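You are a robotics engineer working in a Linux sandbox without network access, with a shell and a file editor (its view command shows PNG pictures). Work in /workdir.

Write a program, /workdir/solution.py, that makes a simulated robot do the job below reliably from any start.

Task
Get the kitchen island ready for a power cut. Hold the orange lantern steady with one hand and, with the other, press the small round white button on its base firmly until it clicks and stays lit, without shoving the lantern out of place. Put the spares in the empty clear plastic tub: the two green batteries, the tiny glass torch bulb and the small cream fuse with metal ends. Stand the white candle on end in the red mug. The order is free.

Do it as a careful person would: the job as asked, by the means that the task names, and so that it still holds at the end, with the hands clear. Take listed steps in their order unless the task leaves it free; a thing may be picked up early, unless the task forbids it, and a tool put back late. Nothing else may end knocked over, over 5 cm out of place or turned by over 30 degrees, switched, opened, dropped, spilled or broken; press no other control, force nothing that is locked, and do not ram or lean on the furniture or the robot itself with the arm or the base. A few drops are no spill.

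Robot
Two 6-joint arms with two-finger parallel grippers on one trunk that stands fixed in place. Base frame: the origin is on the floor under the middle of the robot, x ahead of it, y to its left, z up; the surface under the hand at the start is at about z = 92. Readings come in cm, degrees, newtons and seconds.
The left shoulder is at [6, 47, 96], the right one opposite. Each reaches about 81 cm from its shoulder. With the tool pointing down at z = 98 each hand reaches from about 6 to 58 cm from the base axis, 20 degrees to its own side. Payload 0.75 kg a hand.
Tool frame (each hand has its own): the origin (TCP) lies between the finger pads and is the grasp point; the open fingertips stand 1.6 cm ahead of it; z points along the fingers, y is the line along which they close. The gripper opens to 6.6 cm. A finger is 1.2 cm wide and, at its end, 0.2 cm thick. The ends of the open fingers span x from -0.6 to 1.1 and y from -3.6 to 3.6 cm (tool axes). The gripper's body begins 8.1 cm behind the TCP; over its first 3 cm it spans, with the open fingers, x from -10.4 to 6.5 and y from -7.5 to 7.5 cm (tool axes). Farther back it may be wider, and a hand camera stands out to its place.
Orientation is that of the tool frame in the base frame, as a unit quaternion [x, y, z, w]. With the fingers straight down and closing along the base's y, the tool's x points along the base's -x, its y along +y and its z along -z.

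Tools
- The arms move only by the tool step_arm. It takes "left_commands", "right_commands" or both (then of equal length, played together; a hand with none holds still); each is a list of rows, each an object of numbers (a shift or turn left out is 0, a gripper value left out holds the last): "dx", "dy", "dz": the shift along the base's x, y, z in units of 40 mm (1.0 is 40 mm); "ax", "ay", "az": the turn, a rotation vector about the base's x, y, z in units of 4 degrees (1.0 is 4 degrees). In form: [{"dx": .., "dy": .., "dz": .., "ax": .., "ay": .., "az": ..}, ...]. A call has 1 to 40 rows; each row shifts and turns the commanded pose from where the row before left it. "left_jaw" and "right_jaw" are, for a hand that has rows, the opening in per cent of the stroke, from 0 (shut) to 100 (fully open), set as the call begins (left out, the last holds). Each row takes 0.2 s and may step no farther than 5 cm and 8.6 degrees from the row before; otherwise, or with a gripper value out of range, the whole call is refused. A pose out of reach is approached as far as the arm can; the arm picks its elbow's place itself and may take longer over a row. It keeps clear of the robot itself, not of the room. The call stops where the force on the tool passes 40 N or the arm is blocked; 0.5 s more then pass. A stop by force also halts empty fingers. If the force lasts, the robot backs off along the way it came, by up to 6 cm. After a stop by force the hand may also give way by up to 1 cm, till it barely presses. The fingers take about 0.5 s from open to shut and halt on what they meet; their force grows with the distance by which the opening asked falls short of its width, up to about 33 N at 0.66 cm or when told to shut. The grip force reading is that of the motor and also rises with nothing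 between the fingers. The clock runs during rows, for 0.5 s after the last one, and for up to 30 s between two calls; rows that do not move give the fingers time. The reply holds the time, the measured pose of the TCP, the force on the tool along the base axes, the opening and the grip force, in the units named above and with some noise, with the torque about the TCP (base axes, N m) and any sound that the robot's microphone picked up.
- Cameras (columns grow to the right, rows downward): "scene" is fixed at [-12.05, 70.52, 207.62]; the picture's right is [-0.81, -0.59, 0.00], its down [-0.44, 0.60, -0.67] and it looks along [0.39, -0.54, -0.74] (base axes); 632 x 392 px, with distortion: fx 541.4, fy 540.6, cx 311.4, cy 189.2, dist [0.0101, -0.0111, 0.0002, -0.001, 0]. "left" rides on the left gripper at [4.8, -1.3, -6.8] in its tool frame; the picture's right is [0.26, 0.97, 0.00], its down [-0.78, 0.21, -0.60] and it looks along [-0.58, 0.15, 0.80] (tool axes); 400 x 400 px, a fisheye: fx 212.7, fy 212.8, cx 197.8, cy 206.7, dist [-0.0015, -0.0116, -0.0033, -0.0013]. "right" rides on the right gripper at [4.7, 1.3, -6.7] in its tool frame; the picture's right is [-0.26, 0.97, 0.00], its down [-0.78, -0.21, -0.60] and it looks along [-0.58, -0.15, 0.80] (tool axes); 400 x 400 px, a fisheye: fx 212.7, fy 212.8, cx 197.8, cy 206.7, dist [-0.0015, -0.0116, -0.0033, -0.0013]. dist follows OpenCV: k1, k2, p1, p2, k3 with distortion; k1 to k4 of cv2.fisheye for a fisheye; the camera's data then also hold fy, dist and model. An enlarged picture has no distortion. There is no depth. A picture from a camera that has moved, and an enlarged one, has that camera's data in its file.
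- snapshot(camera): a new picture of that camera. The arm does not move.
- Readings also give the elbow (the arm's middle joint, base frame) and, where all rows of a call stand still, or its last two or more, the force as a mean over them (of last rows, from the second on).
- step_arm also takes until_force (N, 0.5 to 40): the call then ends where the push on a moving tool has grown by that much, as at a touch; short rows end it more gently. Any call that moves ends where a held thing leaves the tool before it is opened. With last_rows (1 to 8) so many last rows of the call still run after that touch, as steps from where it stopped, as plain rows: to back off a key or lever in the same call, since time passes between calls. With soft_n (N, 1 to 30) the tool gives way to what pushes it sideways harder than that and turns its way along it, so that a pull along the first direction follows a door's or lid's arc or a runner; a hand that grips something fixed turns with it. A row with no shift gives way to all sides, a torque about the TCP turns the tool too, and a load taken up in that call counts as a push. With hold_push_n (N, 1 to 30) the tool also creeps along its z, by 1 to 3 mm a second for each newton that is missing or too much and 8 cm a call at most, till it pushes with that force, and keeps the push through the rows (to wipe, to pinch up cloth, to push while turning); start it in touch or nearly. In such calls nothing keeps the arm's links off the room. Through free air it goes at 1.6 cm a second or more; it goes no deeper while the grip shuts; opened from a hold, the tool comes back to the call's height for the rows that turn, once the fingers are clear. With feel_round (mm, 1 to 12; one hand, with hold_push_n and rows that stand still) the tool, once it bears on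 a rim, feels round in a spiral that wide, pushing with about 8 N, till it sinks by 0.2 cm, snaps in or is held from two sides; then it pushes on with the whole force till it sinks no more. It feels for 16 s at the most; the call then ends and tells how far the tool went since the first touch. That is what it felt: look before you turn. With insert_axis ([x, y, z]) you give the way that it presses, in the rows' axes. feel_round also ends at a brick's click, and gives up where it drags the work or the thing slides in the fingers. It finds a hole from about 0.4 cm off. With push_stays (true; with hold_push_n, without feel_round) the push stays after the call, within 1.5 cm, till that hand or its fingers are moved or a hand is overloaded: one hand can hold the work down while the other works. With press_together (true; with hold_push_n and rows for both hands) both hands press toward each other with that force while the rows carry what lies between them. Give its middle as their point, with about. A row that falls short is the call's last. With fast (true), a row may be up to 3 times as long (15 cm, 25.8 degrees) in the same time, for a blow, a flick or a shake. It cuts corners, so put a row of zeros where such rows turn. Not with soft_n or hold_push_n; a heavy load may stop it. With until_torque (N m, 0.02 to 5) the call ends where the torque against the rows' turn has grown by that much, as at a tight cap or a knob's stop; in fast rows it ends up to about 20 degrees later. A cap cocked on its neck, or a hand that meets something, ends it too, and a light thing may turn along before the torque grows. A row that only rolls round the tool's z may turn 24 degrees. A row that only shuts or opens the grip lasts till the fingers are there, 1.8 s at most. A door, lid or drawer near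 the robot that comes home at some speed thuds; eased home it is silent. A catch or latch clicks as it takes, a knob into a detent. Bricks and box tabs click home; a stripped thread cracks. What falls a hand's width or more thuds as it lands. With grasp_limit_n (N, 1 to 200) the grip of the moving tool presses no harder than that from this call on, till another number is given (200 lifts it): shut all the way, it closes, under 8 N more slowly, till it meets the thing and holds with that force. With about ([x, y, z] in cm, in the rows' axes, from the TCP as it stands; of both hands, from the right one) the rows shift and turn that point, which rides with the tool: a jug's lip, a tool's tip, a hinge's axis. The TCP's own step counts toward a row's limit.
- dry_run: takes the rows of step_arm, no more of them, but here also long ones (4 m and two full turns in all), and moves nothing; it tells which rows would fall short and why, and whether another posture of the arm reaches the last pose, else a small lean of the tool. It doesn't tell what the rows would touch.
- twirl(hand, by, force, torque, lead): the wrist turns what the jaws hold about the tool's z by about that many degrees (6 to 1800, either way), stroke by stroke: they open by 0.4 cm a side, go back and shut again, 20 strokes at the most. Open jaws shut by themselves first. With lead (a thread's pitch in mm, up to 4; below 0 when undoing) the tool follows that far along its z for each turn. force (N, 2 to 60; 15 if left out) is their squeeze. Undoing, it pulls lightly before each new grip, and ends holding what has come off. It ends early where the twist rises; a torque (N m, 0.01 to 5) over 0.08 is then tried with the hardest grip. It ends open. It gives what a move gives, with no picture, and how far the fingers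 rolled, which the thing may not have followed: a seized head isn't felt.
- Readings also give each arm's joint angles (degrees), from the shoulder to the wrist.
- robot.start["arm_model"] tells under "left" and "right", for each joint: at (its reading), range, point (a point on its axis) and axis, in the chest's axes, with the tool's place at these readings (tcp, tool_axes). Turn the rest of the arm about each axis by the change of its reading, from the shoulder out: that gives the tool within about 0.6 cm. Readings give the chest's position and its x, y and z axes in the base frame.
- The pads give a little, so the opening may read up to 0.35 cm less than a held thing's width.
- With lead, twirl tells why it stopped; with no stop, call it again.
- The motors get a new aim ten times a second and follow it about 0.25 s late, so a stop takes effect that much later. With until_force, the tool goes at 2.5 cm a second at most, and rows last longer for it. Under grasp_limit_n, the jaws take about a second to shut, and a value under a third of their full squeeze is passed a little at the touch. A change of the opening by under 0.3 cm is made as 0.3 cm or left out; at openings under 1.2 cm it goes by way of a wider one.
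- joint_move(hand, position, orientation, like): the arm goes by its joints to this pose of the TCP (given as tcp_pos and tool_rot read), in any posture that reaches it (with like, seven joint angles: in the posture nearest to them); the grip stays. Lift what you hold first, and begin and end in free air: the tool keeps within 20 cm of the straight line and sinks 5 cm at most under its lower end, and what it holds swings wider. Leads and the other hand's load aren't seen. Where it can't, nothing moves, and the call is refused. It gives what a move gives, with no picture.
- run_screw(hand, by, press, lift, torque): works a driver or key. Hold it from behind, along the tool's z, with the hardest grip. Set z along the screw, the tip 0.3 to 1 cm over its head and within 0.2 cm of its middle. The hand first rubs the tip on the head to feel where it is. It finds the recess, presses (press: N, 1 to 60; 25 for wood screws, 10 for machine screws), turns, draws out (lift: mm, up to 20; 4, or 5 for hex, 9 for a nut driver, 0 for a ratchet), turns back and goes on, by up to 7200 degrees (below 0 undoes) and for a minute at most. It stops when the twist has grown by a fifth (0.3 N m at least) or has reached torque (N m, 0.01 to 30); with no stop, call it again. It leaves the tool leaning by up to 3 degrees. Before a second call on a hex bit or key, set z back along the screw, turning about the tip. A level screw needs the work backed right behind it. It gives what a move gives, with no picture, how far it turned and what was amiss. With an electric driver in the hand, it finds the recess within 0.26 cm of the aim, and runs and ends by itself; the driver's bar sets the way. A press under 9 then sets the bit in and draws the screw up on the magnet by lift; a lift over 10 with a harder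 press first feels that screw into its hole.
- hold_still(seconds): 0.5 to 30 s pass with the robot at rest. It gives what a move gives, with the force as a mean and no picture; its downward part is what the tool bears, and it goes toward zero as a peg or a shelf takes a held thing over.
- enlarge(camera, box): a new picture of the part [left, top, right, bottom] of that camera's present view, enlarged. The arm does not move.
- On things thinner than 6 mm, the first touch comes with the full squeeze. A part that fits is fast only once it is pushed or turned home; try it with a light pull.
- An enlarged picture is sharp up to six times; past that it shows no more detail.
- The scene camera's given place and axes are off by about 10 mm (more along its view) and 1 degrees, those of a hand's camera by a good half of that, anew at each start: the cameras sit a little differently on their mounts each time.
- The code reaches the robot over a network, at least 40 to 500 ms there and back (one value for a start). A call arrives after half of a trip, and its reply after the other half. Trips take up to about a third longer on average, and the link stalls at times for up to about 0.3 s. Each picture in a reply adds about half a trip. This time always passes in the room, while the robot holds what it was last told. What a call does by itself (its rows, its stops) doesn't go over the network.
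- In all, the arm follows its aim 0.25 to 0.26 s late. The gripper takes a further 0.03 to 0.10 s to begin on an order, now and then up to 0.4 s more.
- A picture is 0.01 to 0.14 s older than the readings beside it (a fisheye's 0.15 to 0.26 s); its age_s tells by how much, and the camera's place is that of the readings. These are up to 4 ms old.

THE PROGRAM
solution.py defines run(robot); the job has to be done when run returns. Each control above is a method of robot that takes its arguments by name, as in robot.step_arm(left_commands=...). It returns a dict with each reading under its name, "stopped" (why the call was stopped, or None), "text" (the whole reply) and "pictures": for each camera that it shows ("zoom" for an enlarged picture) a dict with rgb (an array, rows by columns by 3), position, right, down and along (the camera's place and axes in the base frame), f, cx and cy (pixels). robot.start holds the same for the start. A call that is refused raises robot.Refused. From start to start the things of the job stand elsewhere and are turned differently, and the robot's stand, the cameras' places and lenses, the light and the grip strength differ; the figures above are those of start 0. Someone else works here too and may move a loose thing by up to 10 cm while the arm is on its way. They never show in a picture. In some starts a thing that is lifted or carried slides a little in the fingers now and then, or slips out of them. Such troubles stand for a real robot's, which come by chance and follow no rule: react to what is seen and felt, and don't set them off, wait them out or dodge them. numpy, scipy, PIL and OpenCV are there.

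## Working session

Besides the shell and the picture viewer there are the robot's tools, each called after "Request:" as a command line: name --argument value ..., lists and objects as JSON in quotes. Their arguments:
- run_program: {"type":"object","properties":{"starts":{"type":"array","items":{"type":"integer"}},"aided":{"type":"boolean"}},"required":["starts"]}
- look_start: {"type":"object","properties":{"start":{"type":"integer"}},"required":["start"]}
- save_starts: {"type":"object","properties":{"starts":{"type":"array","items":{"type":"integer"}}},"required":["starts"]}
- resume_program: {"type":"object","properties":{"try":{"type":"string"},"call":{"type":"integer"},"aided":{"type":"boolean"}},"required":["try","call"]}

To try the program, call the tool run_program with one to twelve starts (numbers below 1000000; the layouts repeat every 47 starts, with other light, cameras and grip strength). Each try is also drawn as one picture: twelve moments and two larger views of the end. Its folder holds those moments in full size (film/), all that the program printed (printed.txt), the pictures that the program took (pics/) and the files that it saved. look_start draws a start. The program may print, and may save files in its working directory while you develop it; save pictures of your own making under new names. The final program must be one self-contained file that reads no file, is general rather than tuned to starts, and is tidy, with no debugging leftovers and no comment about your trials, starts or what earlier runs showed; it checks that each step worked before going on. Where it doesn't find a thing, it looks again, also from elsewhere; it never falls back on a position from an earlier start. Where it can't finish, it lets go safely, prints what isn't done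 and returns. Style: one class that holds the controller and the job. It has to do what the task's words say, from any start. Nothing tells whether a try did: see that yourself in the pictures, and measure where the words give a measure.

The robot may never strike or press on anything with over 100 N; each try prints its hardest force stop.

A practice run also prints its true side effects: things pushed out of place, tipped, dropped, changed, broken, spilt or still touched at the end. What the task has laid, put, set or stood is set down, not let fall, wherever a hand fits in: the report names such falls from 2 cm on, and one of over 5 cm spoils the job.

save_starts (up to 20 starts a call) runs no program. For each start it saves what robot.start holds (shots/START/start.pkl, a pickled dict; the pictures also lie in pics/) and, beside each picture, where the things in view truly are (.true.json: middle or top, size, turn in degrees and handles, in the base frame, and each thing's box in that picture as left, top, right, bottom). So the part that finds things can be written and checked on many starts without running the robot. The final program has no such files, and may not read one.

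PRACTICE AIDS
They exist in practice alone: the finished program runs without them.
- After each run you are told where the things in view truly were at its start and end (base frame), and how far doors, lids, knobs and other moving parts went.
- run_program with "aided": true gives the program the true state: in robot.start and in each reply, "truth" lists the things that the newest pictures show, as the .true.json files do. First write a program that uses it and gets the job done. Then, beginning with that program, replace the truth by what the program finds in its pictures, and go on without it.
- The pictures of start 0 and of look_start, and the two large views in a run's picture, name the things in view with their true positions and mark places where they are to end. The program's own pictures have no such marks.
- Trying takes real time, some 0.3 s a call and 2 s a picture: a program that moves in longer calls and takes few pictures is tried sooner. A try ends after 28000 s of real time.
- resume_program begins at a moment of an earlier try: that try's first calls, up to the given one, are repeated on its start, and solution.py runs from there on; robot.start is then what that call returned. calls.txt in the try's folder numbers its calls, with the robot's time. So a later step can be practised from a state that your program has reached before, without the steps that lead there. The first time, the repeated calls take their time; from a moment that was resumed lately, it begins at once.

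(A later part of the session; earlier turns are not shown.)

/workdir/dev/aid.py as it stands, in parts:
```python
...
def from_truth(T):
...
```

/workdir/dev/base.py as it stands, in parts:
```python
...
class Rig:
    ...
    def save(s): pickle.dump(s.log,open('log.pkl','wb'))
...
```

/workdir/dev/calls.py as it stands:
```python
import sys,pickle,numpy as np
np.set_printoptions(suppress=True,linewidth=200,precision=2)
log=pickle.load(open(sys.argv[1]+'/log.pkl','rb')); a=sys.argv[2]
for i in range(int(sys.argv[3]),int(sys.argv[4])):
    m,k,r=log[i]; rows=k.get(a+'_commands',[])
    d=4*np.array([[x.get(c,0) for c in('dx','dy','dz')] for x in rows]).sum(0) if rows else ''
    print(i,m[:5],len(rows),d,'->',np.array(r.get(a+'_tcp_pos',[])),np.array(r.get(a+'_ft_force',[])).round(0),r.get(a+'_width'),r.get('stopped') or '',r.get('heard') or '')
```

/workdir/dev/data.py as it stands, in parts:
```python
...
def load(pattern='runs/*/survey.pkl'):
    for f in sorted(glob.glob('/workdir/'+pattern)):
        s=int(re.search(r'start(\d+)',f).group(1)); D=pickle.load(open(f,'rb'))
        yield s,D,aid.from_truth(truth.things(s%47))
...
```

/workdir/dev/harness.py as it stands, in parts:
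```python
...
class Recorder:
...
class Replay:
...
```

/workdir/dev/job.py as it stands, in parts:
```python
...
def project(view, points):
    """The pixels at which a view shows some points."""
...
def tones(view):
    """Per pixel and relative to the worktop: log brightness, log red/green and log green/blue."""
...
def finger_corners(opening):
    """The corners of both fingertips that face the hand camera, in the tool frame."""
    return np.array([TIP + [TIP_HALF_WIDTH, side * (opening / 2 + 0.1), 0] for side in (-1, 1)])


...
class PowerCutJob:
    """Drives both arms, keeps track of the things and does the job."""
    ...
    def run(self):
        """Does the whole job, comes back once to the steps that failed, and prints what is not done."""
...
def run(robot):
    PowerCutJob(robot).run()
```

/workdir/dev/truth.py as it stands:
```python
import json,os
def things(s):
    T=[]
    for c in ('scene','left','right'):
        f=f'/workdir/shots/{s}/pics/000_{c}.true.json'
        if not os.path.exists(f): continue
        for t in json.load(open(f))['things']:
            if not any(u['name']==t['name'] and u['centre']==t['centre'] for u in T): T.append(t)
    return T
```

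```bash
cd /workdir; sed -n '/light_lantern/,$p' runs/027_start197/log.txt | cut -c1-210 | head -52; echo =====;  sed -n '/light_lantern/,/restore_lantern/p' runs/027_start202/log.txt | grep -v "push \[" | cut -c1-200 | head -40; python3 dev/calls.py runs/027_start196 right 175 186 | cut -c1-200; cat dev/pics.py
```

```text
 197    357s light_lantern
 198    357s  detect lantern ('lantern(58.1,-9.1,0.0,3)', 0.62, 'err(0.3,-0.5,-1) z13.4 t0')
 198    357s  see_lantern lantern(58.1,-9.1,0.0,3) 0.61 err(0.3,-0.5,-1) z13.4 t0
 198    357s  plan_press right 6.3 push [0.1  0.5  0.86] q [  9.  34.  79.  71.  62. -34.] hold z [ 0.79 -0.6   0.16] q [-55.  44.  47. 115.  24.  66.]
 198    357s  pressing_pose lantern(58.1,-9.1,0.0,3) -> lantern(58.1,-9.1,0.0,3)
 199    357s  detect lantern ('lantern(58.1,-9.2,0.0,3)', 0.62, 'err(0.3,-0.6,-1) z13.4 t0')
 199    357s  see_lantern lantern(58.1,-9.1,0.0,3) 0.62 err(0.3,-0.5,-1) z13.4 t0
 199    357s  plan_press right 6.4 push [0.42 0.32 0.85] q [ 9. 33. 80. 71. 60.  5.] hold z [ 0.73 -0.64  0.23] q [-54.  44.  50. 138.  23.  43.]
 200    362s  jaw right 0 -> 0.0 F 26.2 tip [ 26.8  -47.48  26.99] z [ 0.34  0.   -0.94] q [ -2. -35.  94.   1. 100.  -1.]
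 200    362s  take_handle left lantern *
 201    364s   jaw left 3.8 -> 3.76 F 0.0 tip [26.32 47.28 26.98] z [ 0.34  0.   -0.94] q [  1. -35.  94.  -0. 101.   1.]
 203    371s   detect lantern ('lantern(58.0,-9.1,0.0,3)', 0.61, 'err(0.2,-0.5,-1) z13.4 t0')
 203    371s   see_lantern lantern(58.1,-9.1,0.0,3) 0.61 err(0.3,-0.5,-1) z13.4 t0
 207    377s   jaw left 0 -> 1.04 F 33.2 tip [55.   -9.18 24.77] z [ 0.78 -0.58  0.24] q [-54.  42.  53. 139.  26.  41.]
 208    377s  take_handle seen lantern(57.6,-8.6,0.1,4) 0.30 [([58.4, -9.9, 105.5], -20.0, 0), -0.0]
 213    388s  bear [ -0.  -0. -12.] moved [ 0.21 -0.03 -0.1 ] F [-6.35  6.49 18.38] [([58.4, -10.0, 105.4], -21.0, 0), -0.0]
 218    391s  find_button [-1.94 -1.27  0.06] [([58.4, -10.0, 105.4], -22.0, 0), -0.0]
 221    395s    push [-0.01 -0.35  0.17] F [-10.  -3.   1.] heard None 
 222    397s    push [ 0.02 -0.2   0.2 ] F [-13.  -4.   1.] heard None 
 223    399s    push [ 0.03 -0.    0.21] F [-11.  -4.   2.] heard None 
 224    400s    push [0.11 0.09 0.19] F [-7. -4.  3.] heard None 
   SOUND 225 heard click
 226    402s    push [0.1  0.18 0.06] F [-9. -6.  3.] heard click [([58.5, -10.0, 105.4], -22.0, 0), 0.17]
 228    404s    push [ 0.13  0.25 -0.01] F [-11.  -6.   3.] heard None [([58.5, -10.0, 105.4], -22.0, 0), 0.22]
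 230    406s    push [ 0.13  0.41 -0.05] F [-5. -6.  3.] heard None [([58.5, -10.0, 105.4], -22.0, 0), 0.35]
 232    408s    push [ 0.15  0.48 -0.1 ] F [-2. -6.  4.] heard None [([58.5, -10.0, 105.4], -22.0, 0), 0.4]
 234    410s    push [ 0.14  0.41 -0.23] F [-17.  -7.   0.] heard None [([58.5, -10.0, 105.4], -22.0, 0), 0.35]
 237    413s  before set down [([58.5, -10.0, 105.4], -22.0, 0), -0.0] 1.0
 239    415s  bear [0. 0. 0.] moved [ 0.01  0.07 -0.02] F [ 1.77 -2.4  -5.86] [([58.6, -9.9, 105.4], -23.0, 0), -0.0]
 239    415s  release left 3.8
 240    417s   jaw left 3.8 -> 3.8 F 0.0 tip [55.35 -9.04 24.88] z [ 0.78 -0.58  0.23] q [-53.  42.  53. 139.  25.  41.]
 243    421s  let_go_of_handle [([58.6, -9.9, 105.4], -23.0, 0), -0.0]
 243    421s recover
 247    434s restore_lantern
 248    434s  detect lantern ('lantern(58.8,-10.5,0.0,-23)', 0.58, 'err(0.2,-0.6,-0) z13.4 t0')
 248    434s  see_lantern lantern(58.8,-10.5,0.0,-23) 0.58 err(0.2,-0.6,-0) z13.4 t0
 248    434s SETBACK there is no way to move the lantern
 248    434s recover
 250    437s restore_lantern
 251    437s  detect lantern ('lantern(58.9,-10.5,0.0,-24)', 0.58, 'err(0.3,-0.6,-1) z13.4 t0')
 251    437s  see_lantern lantern(58.9,-10.5,0.0,-23) 0.58 err(0.3,-0.6,-0) z13.4 t0
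 251    437s SETBACK there is no way to move the lantern
 251    437s recover
 253    440s restore_lantern
 254    440s  detect lantern ('lantern(58.8,-10.5,0.0,-24)', 0.58, 'err(0.2,-0.6,-1) z13.4 t0')
 254    440s  see_lantern lantern(58.8,-10.5,0.0,-23) 0.57 err(0.2,-0.6,-0) z13.4 t0
 254    440s SETBACK there is no way to move the lantern
 254    440s recover
 256    443s restore_lantern
 257    443s  detect lantern ('lantern(58.9,-10.5,0.0,-24)', 0.57, 'err(0.3,-0.6,-1) z13.4 t0')
 257    443s  see_lantern lantern(58.8,-10.5,0.0,-24) 0.57 err(0.2,-0.6,-1) z13.4 t0
 257    443s SETBACK there is no way to move the lantern
=====
 222    430s light_lantern
 229    437s  detect lantern None
 234    451s  detect lantern None
 241    460s  detect lantern None
 243    467s  detect lantern None
 245    473s  detect lantern None
 248    484s  detect lantern None
 251    496s  detect lantern None
 254    508s  detect lantern None
 254    508s SETBACK no lantern is to be seen
 254    508s recover
 257    519s light_lantern
 264    526s  detect lantern None
 269    542s  detect lantern ('lantern(57.1,-24.9,0.0,161)', 0.52, 'err(-0.1,0.4,2) z13.4 t0')
 270    542s  detect lantern None
 270    542s  see_lantern lantern(57.2,-24.9,0.0,152) 0.48 err(-0.0,0.4,-7) z13.4 t0
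 270    542s  plan_press none
 270    542s  pressing_pose lantern(57.2,-24.9,0.0,152) -> lantern(45.9,-25.2,0.0,226)
 271    542s  detect lantern None
 271    542s  see_lantern lantern(57.2,-24.9,0.0,153) 0.49 err(0.0,0.4,-6) z13.4 t0
 271    542s  plan_stroke right 13/13 lift 2 cost 0.6 y_z 0.53
 271    542s  stroke lantern * *
 271    542s   take_handle right lantern *
 273    557s    jaw right 3.8 -> 3.86 F 0.0 tip [ 26.67 -46.89  27.16] z [ 0.35  0.   -0.94] q [  0. -35.  95.  -0. 100.   0.]
 275    561s    detect lantern None
 275    561s    see_lantern lantern(57.3,-25.0,0.0,160) 0.57 err(0.1,0.3,1) z13.4 t0
 279    567s    jaw right 0 -> 0.99 F 33.7 tip [ 56.42 -24.66  25.97] z [ 0.93 -0.11 -0.36] q [ 39.   6.  83. -62.  50. 105.]
 280    567s   take_handle seen lantern(56.7,-25.1,0.5,159) 0.33 [([57.2, -25.1, 105.4], 156.0, 0), -0.0]
 283    571s   bear [0. 0. 6.] moved [ 0.03 -0.02  0.04] F [ -0.54  -0.98 -15.88] [([57.3, -25.1, 105.4], 157.0, 0), -0.0]
 291    608s   before set down [([45.6, -24.7, 106.5], -132.0, 0), -0.0] 0.99
 294    612s   bear [0. 0. 0.] moved [-0.09  0.1  -0.01] F [-2.35  1.83  0.56] [([45.5, -24.5, 105.4], -131.0, 0), -0.0]
 294    612s   release right 3.8
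 295    614s    jaw right 3.8 -> 3.8 F 0.0 tip [ 44.8  -25.52  26.11] z [ 0.39  0.85 -0.35] q [  6. -10. 102.  68.  61. -47.]
 298    618s   let_go_of_handle [([45.5, -24.5, 105.4], -131.0, 0), -0.0]
 300    622s  detect lantern ('lantern(45.7,-24.1,0.0,-130)', 0.48, 'err(0.2,0.4,1) z13.4 t0')
 300    622s  see_lantern lantern(45.6,-24.1,0.0,-129) 0.46 err(0.1,0.4,2) z13.4 t0
 301    628s  jaw left 0 -> 0.0 F 24.0 tip [26.39 46.84 26.95] z [ 0.35  0.   -0.94] q [ -0. -36.  95.  -0. 101.   0.]
 301    628s  take_handle right lantern *
 303    632s   detect lantern ('lantern(45.6,-24.1,0.0,-130)', 0.48, 'err(0.1,0.4,1) z13.4 t0')
 303    632s   see_lantern lantern(45.6,-24.2,0.0,-130) 0.46 err(0.1,0.3,1) z13.4 t0
175 step_ 3 [0. 0. 0.] -> [ 48.08 -19.81  93.76] [-5. -4.  1.] 1.96  
176 step_ 5 [-0.44 -0.06  5.28] -> [ 47.84 -19.72  96.98] [-0.  1. -9.] 1.96  
177 step_ 5 [ 0.01 -0.36  3.78] -> [ 47.98 -19.95 100.71] [ -3.  -1. -10.] 1.96  
178 step_ 22 [ 12.4  -15.48  13.02] -> [ 60.43 -35.47 115.77] [ 5. -1.  6.] 1.96  
179 snaps 0  -> [] [] None  
180 enlar 0  -> [] [] None  
181 hold_ 0  -> [ 60.43 -35.5  115.66] [ 3. -1.  3.] 1.96  
182 snaps 0  -> [] [] None  
183 step_ 15 [-7.45 -1.73 -1.41] -> [ 53.43 -37.3  112.66] [ 1. -1. -8.] 1.96  
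184 snaps 0  -> [] [] None  
185 enlar 0  -> [] [] None  
import sys,pickle,numpy as np,cv2
from PIL import Image
ims=[]; log=None
for a in sys.argv[1:]:
    if not a.isdigit(): log=pickle.load(open(a+'/log.pkl','rb')); continue
    i=int(a)
    while not(log[i][0] in('snapshot','enlarge')): i-=1
    p=list(log[i][2]['pictures'].values())[0]['rgb']; s=400/max(p.shape[:2]); p=cv2.resize(p,None,fx=s,fy=s,interpolation=cv2.INTER_AREA)
    q=np.zeros((400,400,3),np.uint8); q[:p.shape[0],:p.shape[1]]=p[:400,:400]; ims.append(cv2.putText(q,str(i),(2,16),0,0.6,(0,255,0),2))
c=min(4,len(ims))
while len(ims)%c: ims.append(np.zeros((400,400,3),np.uint8))
Image.fromarray(np.vstack([np.hstack(ims[i:i+c]) for i in range(0,len(ims),c)])).save('/tmp/a.png')
```

```bash
cd /workdir; cat src/20_views.py; cat src/10_geom.py
```

```text
# ------------------------------------------------------- cameras and chart

def make_view(picture):
    """A picture with its camera; seen marks the pixels that show the room."""
    rgb = picture["rgb"]
    return SimpleNamespace(
        rgb=rgb, seen=np.ones(rgb.shape[:2], np.uint8), cues={}, white=None,
        position=np.array(picture["position"], float),
        axes=Rotation.from_matrix(np.stack([picture[a] for a in ("right", "down", "along")], 1)).as_matrix(),
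        focal=np.array([picture["f"], picture.get("fy", picture["f"])]),
        centre=np.array([picture["cx"], picture["cy"]]),
        model=picture.get("model"), dist=picture.get("dist"))


def moved(view, change):
    """The view with its camera shifted and turned."""
    return SimpleNamespace(**{**vars(view), "position": view.position + change[:3],
                              "axes": turn(change[3:]) @ view.axes})


def project(view, points):
    """The pixels at which a view shows some points."""
    x, y, z = np.moveaxis((points - view.position) @ view.axes, -1, 0)
    k = view.dist
    if view.model == "fisheye":
        off = np.hypot(x, y) + 1e-9
        angle = np.minimum(np.arctan2(off, z), 1.5)
        a2 = angle ** 2
        scale = angle * (1 + a2 * (k[0] + a2 * (k[1] + a2 * (k[2] + a2 * k[3])))) / off
        x, y = x * scale, y * scale
    else:
        x, y = x / np.maximum(z, 0.1), y / np.maximum(z, 0.1)
        if view.model == "radial":
            r2 = np.minimum(x * x + y * y, 2)
            scale = 1 + r2 * (k[0] + r2 * (k[1] + r2 * k[4]))
            x, y = (x * scale + 2 * k[2] * x * y + k[3] * (r2 + 2 * x * x),
                    y * scale + k[2] * (r2 + 2 * y * y) + 2 * k[3] * x * y)
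    return view.centre + view.focal * np.stack([x, y], axis=-1)


def sample(image, pixels):
    """An image's values at some pixels; zero outside it."""
    count = pixels.size // 2
    grid = np.resize(np.clip(pixels, -9, 9999).astype(np.float32), (count // 256 + 1, 256, 2))
    values = cv2.remap(image.astype(np.float32, copy=False), grid, None, cv2.INTER_LINEAR)
    return values.reshape((-1,) + image.shape[2:])[:count].reshape(pixels.shape[:-1] + image.shape[2:])


def blur(image, sigma):
    return cv2.GaussianBlur(image.astype(np.float32, copy=False), (0, 0), sigma)


def masked_blur(image, mask, sigma):
    return blur(image * mask, sigma) / (blur(mask, sigma) + 1e-3)


def grow(mask, radius):
    """A mask widened by some pixels, or narrowed if the radius is negative."""
    kernel = cv2.getStructuringElement(cv2.MORPH_ELLIPSE, (2 * abs(radius) + 1,) * 2)
    return (cv2.dilate if radius > 0 else cv2.erode)(mask.astype(np.uint8), kernel)


def paint(canvas, pixels, value):
    """Fills the convex outline of some pixels."""
    hull = cv2.convexHull(np.round(np.clip(pixels, -3000, 3000) * 16).astype(np.int32))
    cv2.fillConvexPoly(canvas, hull, value, cv2.LINE_8, 4)


def finger_outline(side, opening):
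    """Points along the edges of one finger, in the tool frame."""
    back = np.linspace(0, 7.5, 16)
    spread = np.minimum(TIP_HALF_WIDTH + 0.36 * back, 2.9)
    middle = TIP[0] * (1 - back / 7.5)
    faces = (0.05 * back, np.minimum(0.15 + 0.43 * back, 2.7))
    return np.vstack([np.stack([middle + edge * spread, side * (opening / 2 + face), TIP[2] - back], 1)
                      for edge in (-1, 1) for face in faces])


def plane_grid(low, shape, height=0.0, cell=CELL):
    x, y = np.meshgrid(*(low[i] + cell * np.arange(shape[i]) for i in (0, 1)), indexing="ij")
    return np.stack([x, y, np.full_like(x, TOP + height)], axis=-1)


def footprint(view, slope=2.2):
    """The window of the chart that a view shows well, its points, pixels and valid cells."""
    coarse = plane_grid(CHART_LOW, np.array(CHART_SHAPE) // 12, cell=12 * CELL)

    def shown(points):
        pixels, ray = project(view, points), points - view.position
        return pixels, (sample(view.seen, pixels) > 0.99) & (length(ray[..., :2]) < -slope * ray[..., 2])

    cells = 12 * np.argwhere(shown(coarse)[1])
    if len(cells) < 8:
        return None
    low, high = np.maximum(cells.min(0) - 12, 0), np.minimum(cells.max(0) + 12, CHART_SHAPE)
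    points = plane_grid(CHART_LOW + CELL * low, high - low)
    return (slice(low[0], high[0]), slice(low[1], high[1])), points, *shown(points)


def worktop_colour(view):
    """The colour of the worktop in a view: the commonest bright, greyish one on its plane."""
    points = plane_grid(WORK_LOW, (WORK_HIGH - WORK_LOW).astype(int) * 2, cell=0.5)
    pixels = project(view, points)
    colours = sample(view.rgb, pixels)[sample(view.seen, pixels) > 0.99]
    if len(colours) < 200:
        colours = view.rgb[view.seen > 0].astype(float)
    level = colours.mean(1)
    grey = np.ptp(colours, axis=1) < 0.33 * level + 1
    if grey.sum() < 50:
        return np.full(3, 170.0)
    return np.median(colours[grey & (level > 0.72 * np.percentile(level[grey], 85))], axis=0)


def tones(view):
    """Per pixel and relative to the worktop: log brightness, log red/green and log green/blue."""
    if "tones" not in view.cues:
        logs = np.log((view.rgb + np.float32(6)) / (view.white + 6).astype(np.float32))
        view.cues["tones"] = np.stack([np.log(np.exp(logs).mean(2)), logs[..., 0] - logs[..., 1],
                                       logs[..., 1] - logs[..., 2]], axis=-1)
    return view.cues["tones"]


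def grain(view):
    """The worktop's grain as seen from above: window, points, pixels, pattern and valid cells."""
    found = footprint(view)
    if found is None:
        return None
    window, points, pixels, valid = found
    tone = sample(tones(view), pixels)
    soft = blur(tone, 1.5)
    valid = grow(valid & (soft[..., 0] > -0.85) & (length(soft[..., 1:]) < 0.17), -2).astype(np.float32)
    detail = masked_blur(tone[..., 0], valid, 1.2) - masked_blur(tone[..., 0], valid, 5)
    strength = np.sqrt(masked_blur(detail ** 2, valid, 12) + 5e-5)
    return window, points, pixels, np.clip(detail / strength, -2, 2) * valid, valid


def match_grain(chart, view, search, half):
    """Finds patches of a view in the chart. Gives where they seem to lie, where they do, and their number."""
    found = grain(view)
    if found is None:
        return np.zeros((0, 3)), np.zeros((0, 3)), 0
    window, points, _, pattern, valid = found
    padded = cv2.copyMakeBorder(chart, *[search + half] * 4, cv2.BORDER_CONSTANT, value=0)
    usable = cv2.blur(valid * (chart[window] != 0), (2 * half,) * 2, borderType=cv2.BORDER_CONSTANT) > 0.65
    usable[:half], usable[-half:], usable[:, :half], usable[:, -half:] = False, False, False, False
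    stride = int(np.clip(np.sqrt(usable.sum() / 220), half // 2, 40))
    tried = stride * np.argwhere(usable[::stride, ::stride])
    seems, lies = [], []
    for i, j in tried:
        patch = pattern[i - half:i + half, j - half:j + half]
        row, col, size = i + window[0].start, j + window[1].start, 2 * (search + half)
        fit = cv2.matchTemplate(padded[row:row + size, col:col + size], patch, cv2.TM_CCORR)
        a, b = np.unravel_index(fit.argmax(), fit.shape)
        if 0 < min(a, b) and max(a, b) < 2 * search and fit[a, b] > 0.3 * np.sum(patch ** 2):
            fine = [(low - high) / (2 * (low - 2 * peak + high) - 1e-9)
                    for low, peak, high in (fit[a - 1:a + 2, b], fit[a, b - 1:b + 2])]
            seems.append(points[i, j])
            lies.append(points[i, j] + CELL * np.array([a - search + fine[0], b - search + fine[1], 0]))
    return np.array(seems), np.array(lies), len(tried)


def register(chart, view, doubt):
    """Corrects a hand camera's pose by the chart, or gives None if the match is poor.

    doubt is how many times the usual error the pose may be off.
    """
    change, spread = np.zeros(6), doubt * np.array([0.5, 0.5, 0.5, 1.0, 1.0, 1.0])
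    for search, half, tolerance in ((int(20 * doubt), 18, 0.2 + 0.1 * doubt), (9, 13, 0.2), (4, 13, 0.15)):
        guess = moved(view, change)
        seems, lies, tried = match_grain(chart, guess, search, half)
        if len(seems) < 10:
            return None
        agree = cv2.findHomography(seems[:, :2], lies[:, :2], cv2.RANSAC, tolerance, maxIters=6000)[1].ravel() > 0
        if agree.sum() < 10:
            return None
        points, pixels = lies[agree], project(guess, seems[agree])
        change = least_squares(lambda c: np.r_[(project(moved(view, c), points) - pixels).ravel() / 1.5, c / spread],
                               change, loss="soft_l1", f_scale=0.5).x
    fixed = moved(view, change)
    misfit = np.median(length(project(fixed, points) - pixels))
    if len(points) < max(14, 0.45 * tried) or misfit > 1.5 or np.abs(change / spread).max() > 5:
        return None
    fixed.points, fixed.pixels = points, pixels
    return fixed


def finger_corners(opening):
    """The corners of both fingertips that face the hand camera, in the tool frame."""
    return np.array([TIP + [TIP_HALF_WIDTH, side * (opening / 2 + 0.1), 0] for side in (-1, 1)])


def camera_offset(views, opening):
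    """How far a hand camera sits from its given place, judged by where it sees the open fingertips.

    The views are given in the tool frame. Only the fingers are dark in all of them.
    """
    level = np.max([tones(view)[..., 0] for view in views], axis=0)
    level = cv2.resize(np.exp(np.minimum(level, 0)), None, fx=4, fy=4, interpolation=cv2.INTER_CUBIC)
    view, corners, found = views[0], finger_corners(opening), []
    blobs = cv2.connectedComponents(grow(grow(level < 0.55, -3), 3))[1]
    for side, corner in zip((-1, 1), corners):
        expected = project(view, corner)
        edges = unit(project(view, corner + np.array([[-1, 0, 0], [0.36, 0.43 * side, -1]])) - expected)
        rows, cols = np.nonzero(blobs)
        pixels = (np.stack([cols, rows], 1) - 1.5) / 4
        labels = blobs[rows, cols]
        body = length(pixels - project(view, corner + [0, 0.9 * side, -2.5])) < 45
        if not body.any():
            return None
        pixels = pixels[(labels == np.bincount(labels[body]).argmax()) & (length(pixels - expected) < 60)]
        if not len(pixels):
            return None
        ahead = pixels @ -unit(edges.sum(0))
        found.append(pixels[ahead > ahead.max() - 0.3].mean(0))
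    fit = least_squares(lambda shift: (project(view, corners - shift) - found).ravel(), np.zeros(3))
    return fit.x if np.abs(fit.fun).max() < 2.5 and length(fit.x) < 2.2 else None


def front_edge(view):
    """The x of the worktop's edge that faces the robot, beyond which the darker floor shows."""
    points = plane_grid([CHART_LOW[0], -50], (170, 400), cell=0.25)
    pixels = project(view, points)
    levels, seen = np.exp(sample(tones(view), pixels)[..., 0]), sample(view.seen, pixels) > 0.99
    profile = [np.percentile(row[shown], 65) if shown.sum() > 20 else 0 for row, shown in zip(levels, seen)]
    return points[np.argmin(np.cumsum(np.minimum(profile, 1) - 0.76)), 0, 0]


def spaced(low, high, size):
    """Where to begin pieces of a size so that they cover a range and overlap a little."""
    count = max(1, int(np.ceil((high - low - 0.06 * size) / (0.94 * size))))
    return np.linspace(low, high - size, count) if count > 1 else [(low + high - size) / 2]


def mosaic(tiles, whole):
    """Joins enlargements of one camera, evening out their exposure by its whole picture."""
    focal = tiles[0].focal
    corners = np.array([(corner - tile.centre) / tile.focal * focal for tile in tiles
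                        for corner in (np.zeros(2), np.array(tile.rgb.shape[1::-1]))])
    centre, size = -corners.min(0), tuple(np.ptp(corners, axis=0).astype(int).tolist())
    total, weight = np.zeros(size[::-1] + (3,), np.float32), np.zeros(size[::-1], np.float32)
    for tile in tiles:
        rows, cols = tile.rgb.shape[:2]
        pixels = np.stack(np.meshgrid(np.arange(8, cols, 8), np.arange(8, rows, 8)), axis=-1).astype(float)
        rays = np.dstack([(pixels - tile.centre) / tile.focal, np.ones(pixels.shape[:2])]) @ tile.axes.T
        own, wanted = sample(blur(tile.rgb, 2), pixels), sample(whole.rgb, project(whole, tile.position + 100 * rays))
        usable = (own.min(2) > 40) & (own.max(2) < 245) & (wanted.min(2) > 40)
        gain = np.median(wanted[usable] / own[usable], axis=0) if usable.sum() > 20 else np.ones(3)
        scale = focal / tile.focal
        warp = np.c_[np.diag(scale), centre - scale * tile.centre]
        inside = np.minimum.outer(np.minimum(np.arange(rows), np.arange(rows)[::-1]),
                                  np.minimum(np.arange(cols), np.arange(cols)[::-1]))
        share = cv2.warpAffine(np.clip(inside - 2, 0, 20).astype(np.float32), warp, size)
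        evened = (tile.rgb * gain).astype(np.float32)
        total += share[..., None] * cv2.warpAffine(evened, warp, size, flags=cv2.INTER_CUBIC)
        weight += share
    return SimpleNamespace(**{**vars(tiles[0]), "centre": centre, "seen": (weight > 0).astype(np.uint8),
                              "rgb": np.clip(total / np.maximum(weight, 1e-6)[..., None], 0, None)})


# ---------------------------------------------------------------- geometry

def unit(v):
    v = np.asarray(v, float)
    return v / (np.linalg.norm(v, axis=-1, keepdims=True) + 1e-12)


def length(v):
    return np.sqrt(np.einsum("...i,...i", v, v))


def turn(vector):
    """The rotation matrix of a rotation vector."""
    return Rotation.from_rotvec(vector, degrees=True).as_matrix()


def turn_between(start, end):
    """The rotation vector that takes one orientation to another."""
    return Rotation.from_matrix(end @ np.swapaxes(start, -1, -2)).as_rotvec(degrees=True)


def about(axis, angle):
    """Rotation matrices about the x (0), y (1) or z (2) axis."""
    angle = np.radians(angle)
    i, j = (axis + 1) % 3, (axis + 2) % 3
    matrix = np.zeros(np.shape(angle) + (3, 3))
    matrix[..., axis, axis] = 1
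    matrix[..., i, i] = matrix[..., j, j] = np.cos(angle)
    matrix[..., j, i] = np.sin(angle)
    matrix[..., i, j] = -np.sin(angle)
    return matrix


def heading(angle):
    return about(2, angle)[..., 0]


def bearing(v):
    return np.degrees(np.arctan2(v[..., 1], v[..., 0]))


def wrap(angle):
    return (angle + 180) % 360 - 180


def frame(z, y):
    """Tool orientations that point along z and close as nearly as may be along y."""
    z = unit(z)
    x = unit(np.cross(y, z))
    return np.stack(np.broadcast_arrays(x, np.cross(z, x), z), axis=-1)


def at_height(point, height):
    return np.array([point[0], point[1], TOP + height])


def among(options, index):
    """Some or one of a set of options, whose properties are arrays."""
    return SimpleNamespace(**{name: values[index] for name, values in vars(options).items()})


def cheapest(plans):
    """The cheapest of some plans, or None if none is possible."""
    return min((plan for plan in plans if plan and np.isfinite(plan.cost)), key=lambda plan: plan.cost, default=None)


def ring(centre, axis, radius, count=24):
    a = unit(np.cross(axis, UP if abs(unit(axis)[2]) < 0.9 else [1.0, 0, 0]))
    b = np.cross(unit(axis), a)
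    angle = np.linspace(0, 2 * np.pi, count, endpoint=False)[:, None]
    return centre + radius * (a * np.cos(angle) + b * np.sin(angle))


# -------------------------------------------------------------- kinematics

def make_arm(name, start):
    """An arm's dimensions and state. Mirrored joints are given a common sense."""
    model = start["arm_model"][name]
    joints = [i for i, (low, high) in enumerate(model["range"]) if high > low]
    points, axes = np.array(model["point"])[joints], np.array(model["axis"])[joints]
    shoulder, elbow, wrist, tcp = points[1], points[2], points[4], np.array(model["tcp"])
    sense = np.ones(6)
    sense[[0, 3, 5]] = np.sign([axes[0] @ UP, axes[3] @ (wrist - elbow), axes[5] @ (tcp - wrist)])
    q = np.array(model["at"])[joints] * sense
    lean = np.degrees(np.arctan2((elbow - shoulder) @ heading(q[0]), (elbow - shoulder)[2]))
    limits = np.sort(np.array(model["range"])[joints] * sense[:, None], axis=1)
    return SimpleNamespace(
        name=name, joints=joints, sense=sense, low=limits[:, 0], high=limits[:, 1],
        shoulder=shoulder + start["chest position"], crook=lean - q[1],
        links=length([elbow - shoulder, wrist - elbow, tcp - wrist]),
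        way=np.ones(6), friction=np.full(6, 0.8), aim=None, burden=np.zeros(3),
        offsets=np.zeros(6), slip=np.zeros(6), fixes=[], lens=None, lens_axes=None, lens_error=np.zeros(3),
        opening=STROKE, held=None, way_out=None)


def chain(arm, q):
    """Elbow, wrist and TCP positions, and the forearm's and the tool's orientations."""
    q = np.asarray(q, float)
    swing = about(2, q[..., 0])
    elbow = arm.shoulder + arm.links[0] * (swing @ about(1, q[..., 1] + arm.crook))[..., 2]
    forearm = swing @ about(1, q[..., 1] + q[..., 2]) @ about(2, q[..., 3])
    wrist = elbow + arm.links[1] * forearm[..., 2]
    tool = forearm @ about(1, q[..., 4]) @ about(2, q[..., 5])
    return elbow, wrist, wrist + arm.links[2] * tool[..., 2], forearm, tool


def forward(arm, q):
    _, _, tcp, _, tool = chain(arm, q)
    return tcp, tool


def inverse(arm, tcp, tool, branch):
    """Joint angles for tool poses; branch is the sign of the wrist's bend."""
    upper, lower, hand = arm.links
    reach = tcp - hand * tool[..., 2] - arm.shoulder
    span = length(reach)
    bend = np.arccos(np.clip((span ** 2 - upper ** 2 - lower ** 2) / (2 * upper * lower), -1, 1))
    lean = np.arccos(reach[..., 2] / span) - np.arctan2(lower * np.sin(bend), upper + lower * np.cos(bend))
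    swing, lean, bend = bearing(reach), np.degrees(lean), np.degrees(bend)
    rest = np.swapaxes(about(2, swing) @ about(1, lean + bend), -1, -2) @ tool
    roll = np.arctan2(branch * rest[..., 1, 2], branch * rest[..., 0, 2])
    pitch = branch * np.arccos(np.clip(rest[..., 2, 2], -1, 1))
    spin = np.arctan2(branch * rest[..., 2, 1], -branch * rest[..., 2, 0])
    return np.stack([swing, lean - arm.crook, bend + arm.crook, *np.degrees([roll, pitch, spin])], axis=-1)


def comfort(arm, q):
    """Degrees to the nearest joint limit or singular posture; negative if there is none to spare."""
    motor = q - arm.offsets
    limits = np.minimum(motor - arm.low - 4, arm.high - 4 - motor).min(axis=-1)
    elbow = np.minimum(q[..., 2] - arm.crook - 27, 150 - q[..., 2])
    return np.minimum(limits, np.minimum(elbow, np.abs(q[..., 4]) - 11))


def effort(start, end):
    """A small cost for going from one posture to another, most for bending the wrist the other way."""
    return np.abs(end - start) @ [1, 1, 1, 1, 1, 0.6] / 100 + (start[..., 4] * end[..., 4] < 0)


def joint_torques(arm, q, force):
    """The torques (N m) with which the fingertips exert a force."""
    elbow, wrist, tcp, forearm, tool = chain(arm, q)
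    across = about(2, q[0])[:, 1]
    axes = np.array([UP, across, across, forearm[:, 2], forearm[:, 1], tool[:, 2]])
    levers = tcp + tool @ TIP - np.array([arm.shoulder, arm.shoulder, elbow, wrist, wrist, wrist])
    return np.cross(axes, levers) @ force / 100


def trail(arm, q, way):
    """How far the aim has to lead each joint that moves forward (way 1) or backward (-1)."""
    reach = length((chain(arm, q)[1] - arm.shoulder)[:2])
    sag = np.array([0, 0.3 + 0.018 * reach, 0.3, 0, 0.1, 0])
    return way * arm.friction * [0.2, 0.14 + 0.018 * reach, 0.45, 0.3, 0.3, 0.3] - sag


# -------------------------------------------------------------- collisions

def hand_spheres(arm, opening):
    """Spheres (x, y, z, radius) in the tool frame that cover the hand."""
    side = 1 if arm.shoulder[1] < 0 else -1
    spheres = [(0, 0, -20, 4.0), (0, 0, -15.5, 3.8), (-1, 0, -11.5, 3.3), (-5, 0, -11.3, 2.2),
               (-8.2, 0, -11, 3.2), (5.2, 1.45 * side, -7.6, 1.4), (3.3, 1.45 * side, -8.1, 0.8)]
    spheres += [(x, y, -8.5, 1.45) for x in (-1.2, 1.2) for y in np.linspace(-6.4, 6.4, 7)]
    for back, radius in ((0.15, 0.15), (0.7, 0.26), (1.4, 0.4), (2.3, 0.58), (3.5, 0.82), (5.0, 1.12), (7.0, 1.3)):
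        spread = min(TIP_HALF_WIDTH + 0.35 * back, 2.8) - radius
        middle = TIP[0] * max(0.0, 1 - back / 7)
        spheres += [(middle + x, sign * (opening / 2 + radius), TIP[2] - back, radius)
                    for x in (-spread, 0, spread) for sign in (-1, 1)]
    return np.array(spheres, float)


def arm_spheres(arm, q, opening, load=None):
    """Centres and radii of the spheres that cover an arm, its hand and the load, given as spheres in the tool frame."""
    elbow, wrist, tcp, _, tool = chain(arm, q)
    local = hand_spheres(arm, opening)
    if load is not None:
        local = np.vstack([local, load])
    hand = tcp[..., None, :] + local[:, :3] @ np.swapaxes(tool, -1, -2)
    links = [arm.shoulder + (elbow - arm.shoulder) * t for t in (0.6, 0.8, 1.0)]
    links += [elbow + (wrist - elbow) * t for t in (0.17, 0.33, 0.5, 0.67, 0.83)]
    centres = np.concatenate([np.stack(links, axis=-2), hand], axis=-2)
    return centres, np.r_[np.full(len(links), 3.8), local[:, 3]]


def box_distance(a, b):
    """Signed distance from a rectangle, given how far a point lies beyond each pair of sides."""
    return np.hypot(np.maximum(a, 0), np.maximum(b, 0)) + np.minimum(np.maximum(a, b), 0)


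def cylinder(start, end, radius):
    """A cylinder with flat ends, as a distance function."""
    axis, middle, half = unit(end - start), (start + end) / 2, length(end - start) / 2

    def distance(p):
        along = (p - middle) @ axis
        return box_distance(length(p - middle - along[..., None] * axis) - radius, np.abs(along) - half)
    return distance


def rod(start, end, radius):
    """A rod with round ends, as a distance function."""
    def distance(p):
        along = np.clip(np.sum((p - start) * (end - start), axis=-1) / (length(end - start) ** 2 + 1e-9), 0, 1)
        return length(p - start - along[..., None] * (end - start)) - radius
    return distance


MAST = rod(np.array([-3.0, 0, TOP]), np.array([-3.0, 0, 200]), 9.0)


def worktop(p):
    return p[..., 2] - TOP


def eased(solid, point, radius=3.0):
    """A solid that gives way round a point where the fingertips are meant to come close."""
    return lambda p: solid(p) + radius / 2 * np.exp(-(length(p - point) / radius) ** 4)


def clearance(centres, radii, solids):
    """The least gap between sets of spheres and any of the solids."""
    gap = np.full(centres.shape[:-2], 8.0)
    for solid in solids:
        if centres.size and solid(centres[..., ::9, :]).min() < 22:
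            gap = np.minimum(gap, (solid(centres) - radii).min(axis=-1))
    return gap


def arm_solids(arm, q):
    """An arm at rest, as solids for the other one to avoid."""
    elbow, wrist, tcp, _, tool = chain(arm, q)
    half = arm.opening / 2 + 1
    rods = [((0, 0, -20), (0, 0, -11.5), 4.0), ((-3, 0, -11), (-8.2, 0, -11), 3.2),
            ((0, -6, -8.5), (0, 6, -8.5), 2.7), ((0, 0, -8), (5.2, 0, -7.6), 2.9),
            ((0, -half, -4.5), (0, half, -4.5), 3.0), ((0, -half, 0.3), (0, half, 0.3), 1.4)]
    return ([rod(arm.shoulder, elbow, 4.5), rod(elbow, wrist, 4.0)]
            + [rod(tcp + tool @ start, tcp + tool @ end, radius) for start, end, radius in rods])


def own_gap(arm, q, centres, radii):
    """The gap between a hand, with its load, and the links of its own arm."""
    elbow, wrist = (point[..., None, :] for point in chain(arm, q)[:2])
    links = [rod(elbow, wrist, 2.8), rod(arm.shoulder, elbow, 4.0), rod(arm.shoulder - 12 * UP, arm.shoulder, 9.0)]
    return clearance(centres[..., 11:, :], radii[11:], links)
```

```bash
cd /workdir; python3 - <<'E'
import sys,glob,re,pickle,json; sys.path.insert(0,'dev')
from data import *
edges={}
for f in glob.glob('runs/0*/log.txt'):
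    m=re.search(r'views; edge ([\d.]+)',open(f).read())
    if m: edges.setdefault(int(re.search(r'start(\d+)',f).group(1))%47,[]).append(float(m.group(1)))
R={}
for L in range(34):
    T=aid.from_truth(truth.things(L))
    e=np.median(edges[L])
    for t in T: R.setdefault(t.kind,[]).append((round(t.centre[0]-e,1),round(t.centre[1]),L))
print({L:float(np.median(v)) for L,v in sorted(edges.items())})
for k,v in R.items():
    v=[(float(a),b,c) for a,b,c in v]
    print(k,'deepest',sorted(v)[-5:],'y',min(x[1] for x in v),max(x[1] for x in v))
E
python3 dev/pics.py runs/027_start196 179 180 184 185 runs/027_start199 3 9 11 13
```

```text
{0: 29.84, 1: 34.765, 2: 30.25, 3: 34.625, 4: 29.48, 5: 35.125, 6: 44.75, 7: 39.375, 8: 39.25, 9: 40.5, 10: 34.0, 11: 34.525, 12: 30.0, 13: 29.75, 14: 23.6, 15: 45.25, 16: 33.75, 17: 30.5, 18: 34.25, 19: 35.75, 20: 40.5, 21: 35.5, 22: 30.25, 23: 34.0, 24: 30.25, 25: 29.25, 26: 34.5, 27: 34.75, 28: 30.75, 29: 43.5, 30: 30.5, 31: 34.5, 32: 35.0, 33: 34.825}
lantern deepest [(21.1, -4, 3), (21.5, -4, 33), (21.8, 9, 7), (21.9, -5, 31), (34.4, -27, 14)] y -27 9
battery deepest [(23.6, 31, 27), (24.7, 26, 10), (25.1, 23, 31), (25.5, 35, 8), (26.3, 19, 14)] y 1 56
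tub deepest [(22.8, 9, 4), (22.9, -10, 14), (23.0, 14, 25), (23.1, 27, 11), (23.8, 6, 16)] y -10 34
bulb deepest [(14.2, 27, 0), (15.2, 0, 14), (16.4, 11, 28), (21.4, 3, 25), (22.1, 18, 5)] y -11 27
fuse deepest [(12.4, 2, 16), (13.3, 44, 7), (15.7, 10, 26), (21.3, 11, 14), (21.8, 21, 23)] y -9 44
candle deepest [(8.9, -20, 3), (10.2, -26, 8), (11.5, -45, 14), (16.0, -28, 23), (16.6, -33, 18)] y -45 0
mug deepest [(21.4, -36, 8), (22.2, -37, 16), (22.2, -36, 27), (22.4, -46, 30), (28.4, -55, 14)] y -55 -18
```

View /tmp/a.png

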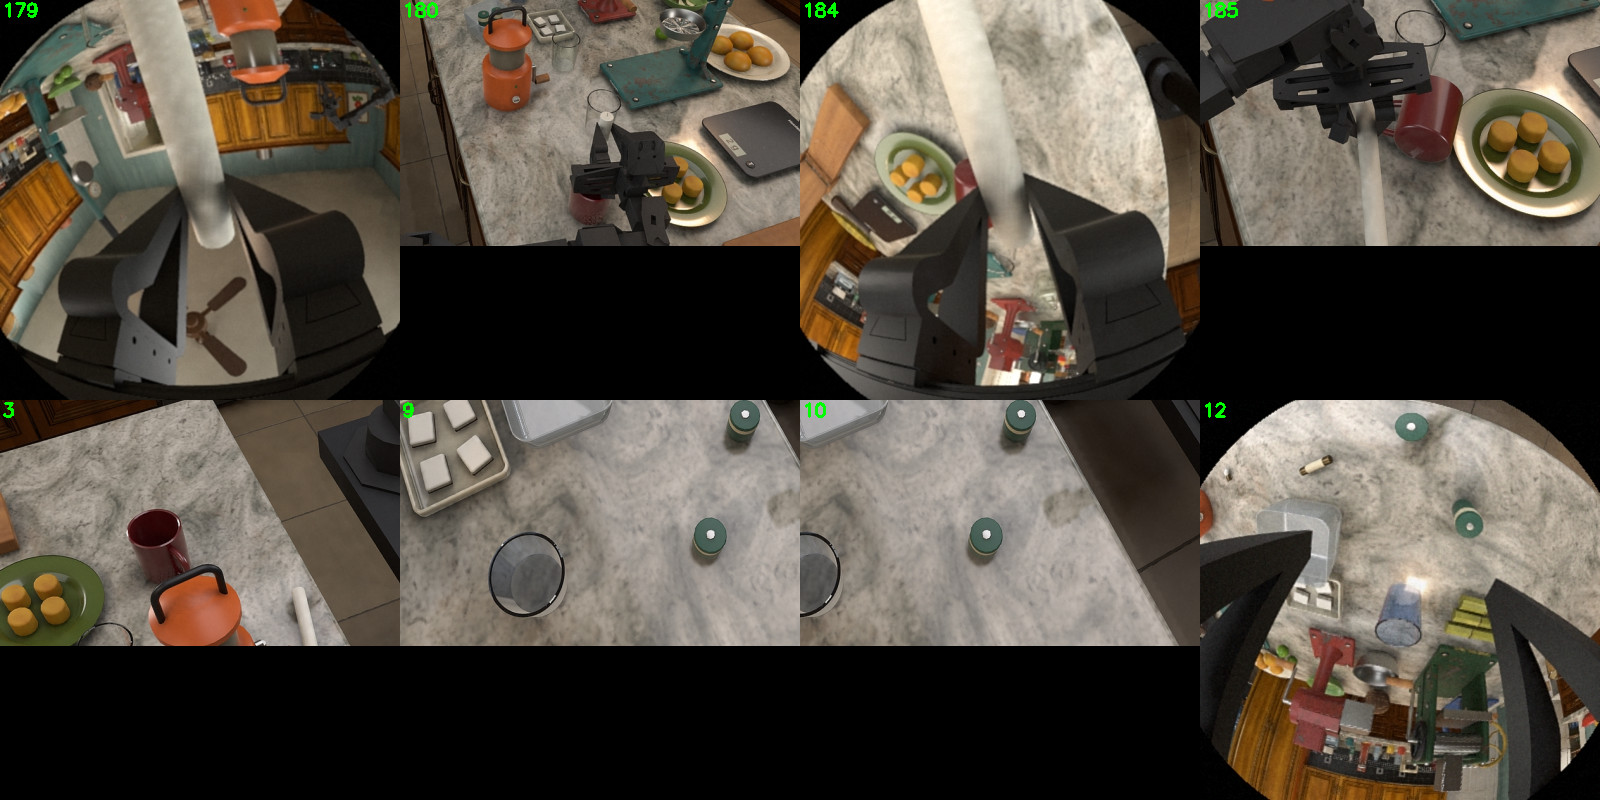

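```bash
cd /workdir; head -3 runs/027_start202/log.txt | cut -c1-150; cat dev/harness.py; cat > /tmp/r199.py <<'E'
import sys,pickle; sys.path.insert(0,'/workdir/dev')
import job,harness,trace_job
from job import *
from PIL import Image
class Stop(BaseException): pass
orig=job.camera_offset
def spy(views,opening):
    r=orig(views,opening); print(len(views),opening,r)
    pickle.dump(([SimpleNamespace(**{k:v for k,v in vars(x).items() if k!='arm'}) for x in views],opening),open('/tmp/co.pkl','wb'))
    raise Stop
job.camera_offset=spy
try: PowerCutJob(harness.Recorder(harness.Replay('/workdir/runs/027_start199',None))).run()
except Stop: pass
views,opening=pickle.load(open('/tmp/co.pkl','rb'))
level = np.max([tones(view)[..., 0] for view in views], axis=0)
im=np.dstack([np.clip(np.exp(np.minimum(level,0))*255,0,255)]*3).astype(np.uint8)
im[np.exp(level)<0.55,2]=160
for c in finger_corners(opening): cv2.drawMarker(im,tuple(np.round(project(views[0],c)).astype(int).tolist()),(255,0,0),cv2.MARKER_CROSS,7,1)
top=np.hstack([v.rgb for v in views[:4]]).astype(np.uint8)
big=cv2.resize(im[80:280],None,fx=4,fy=4,interpolation=cv2.INTER_NEAREST)
Image.fromarray(np.vstack([top,big])).save('/tmp/a.png')
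E
cd /tmp && python3 /tmp/r199.py
```

```text
  26     48s stock 9 views; edge 30.0 scene [ 0.49  1.19  0.39  0.05  0.34 -0.52]
  26     48s    mug(52.4,-54.6,0.0,-98) 0.50 err(0.3,0.1,-4) z4.5 t0
  26     48s    battery(50.1,19.0,0.0,0) 0.50 err(0.2,-0.1,-27) z3.0 t0
"""Development only: records every call, and replays records."""
import pickle, sys, time, traceback, contextlib, numpy as np
np.set_printoptions(suppress=True,linewidth=200,precision=2)
class Recorder:
    def __init__(s,robot): s._r=robot; s.start=robot.start; s.Refused=robot.Refused; s.log=[('start',{},robot.start)]; s.t=0
    def __getattr__(s,name):
        if name[0]=='_': raise AttributeError(name)
        def call(**k):
            try: r=getattr(s._r,name)(**k)
            except s.Refused as e: s.log.append((name,k,{'refused':str(e)})); print('   REFUSED',name,e); raise
            s.log.append((name,k,r)); s.t=r.get('time',s.t)
            if r.get('stopped'): print('   STOPPED',len(s.log)-1,r['stopped'])
            for a in r:
                if 'sound' in a or 'hear' in a: print('   SOUND',len(s.log)-1,a,r[a])
            return r
        return call
class End(BaseException): pass
class Replay:
    class Refused(Exception): pass
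    def __init__(s,run,stop=None): s.log=pickle.load(open(run+'/log.pkl','rb')); s.start=s.log[0][2]; s.n=0; s.stop=stop or len(s.log)
    def __getattr__(s,name):
        if name[0]=='_': raise AttributeError(name)
        def call(**k):
            s.n+=1
            if s.n>=min(s.stop,len(s.log)): raise End('end')
            n,kk,r=s.log[s.n]
            if n!=name: raise End(f'diverged at {s.n}: {name} vs {n}')
            if 'refused' in r: raise s.Refused(r['refused'])
            return r
        return call
def main(robot,body):
    rec=Recorder(robot); t0=time.time()
    with open('log.txt','w',buffering=1) as f, contextlib.redirect_stdout(f):
        try: body(rec)
        except End as e: print('ABORTED',e); err='aborted'
        except Exception: traceback.print_exc(file=f); err=traceback.format_exc()[-300:]
        else: err=''
        print('real time',round(time.time()-t0),'cpu',round(time.process_time()))
    pickle.dump(rec.log,open('log.pkl','wb'))
    if err: print(err)
4 6.6 None
```

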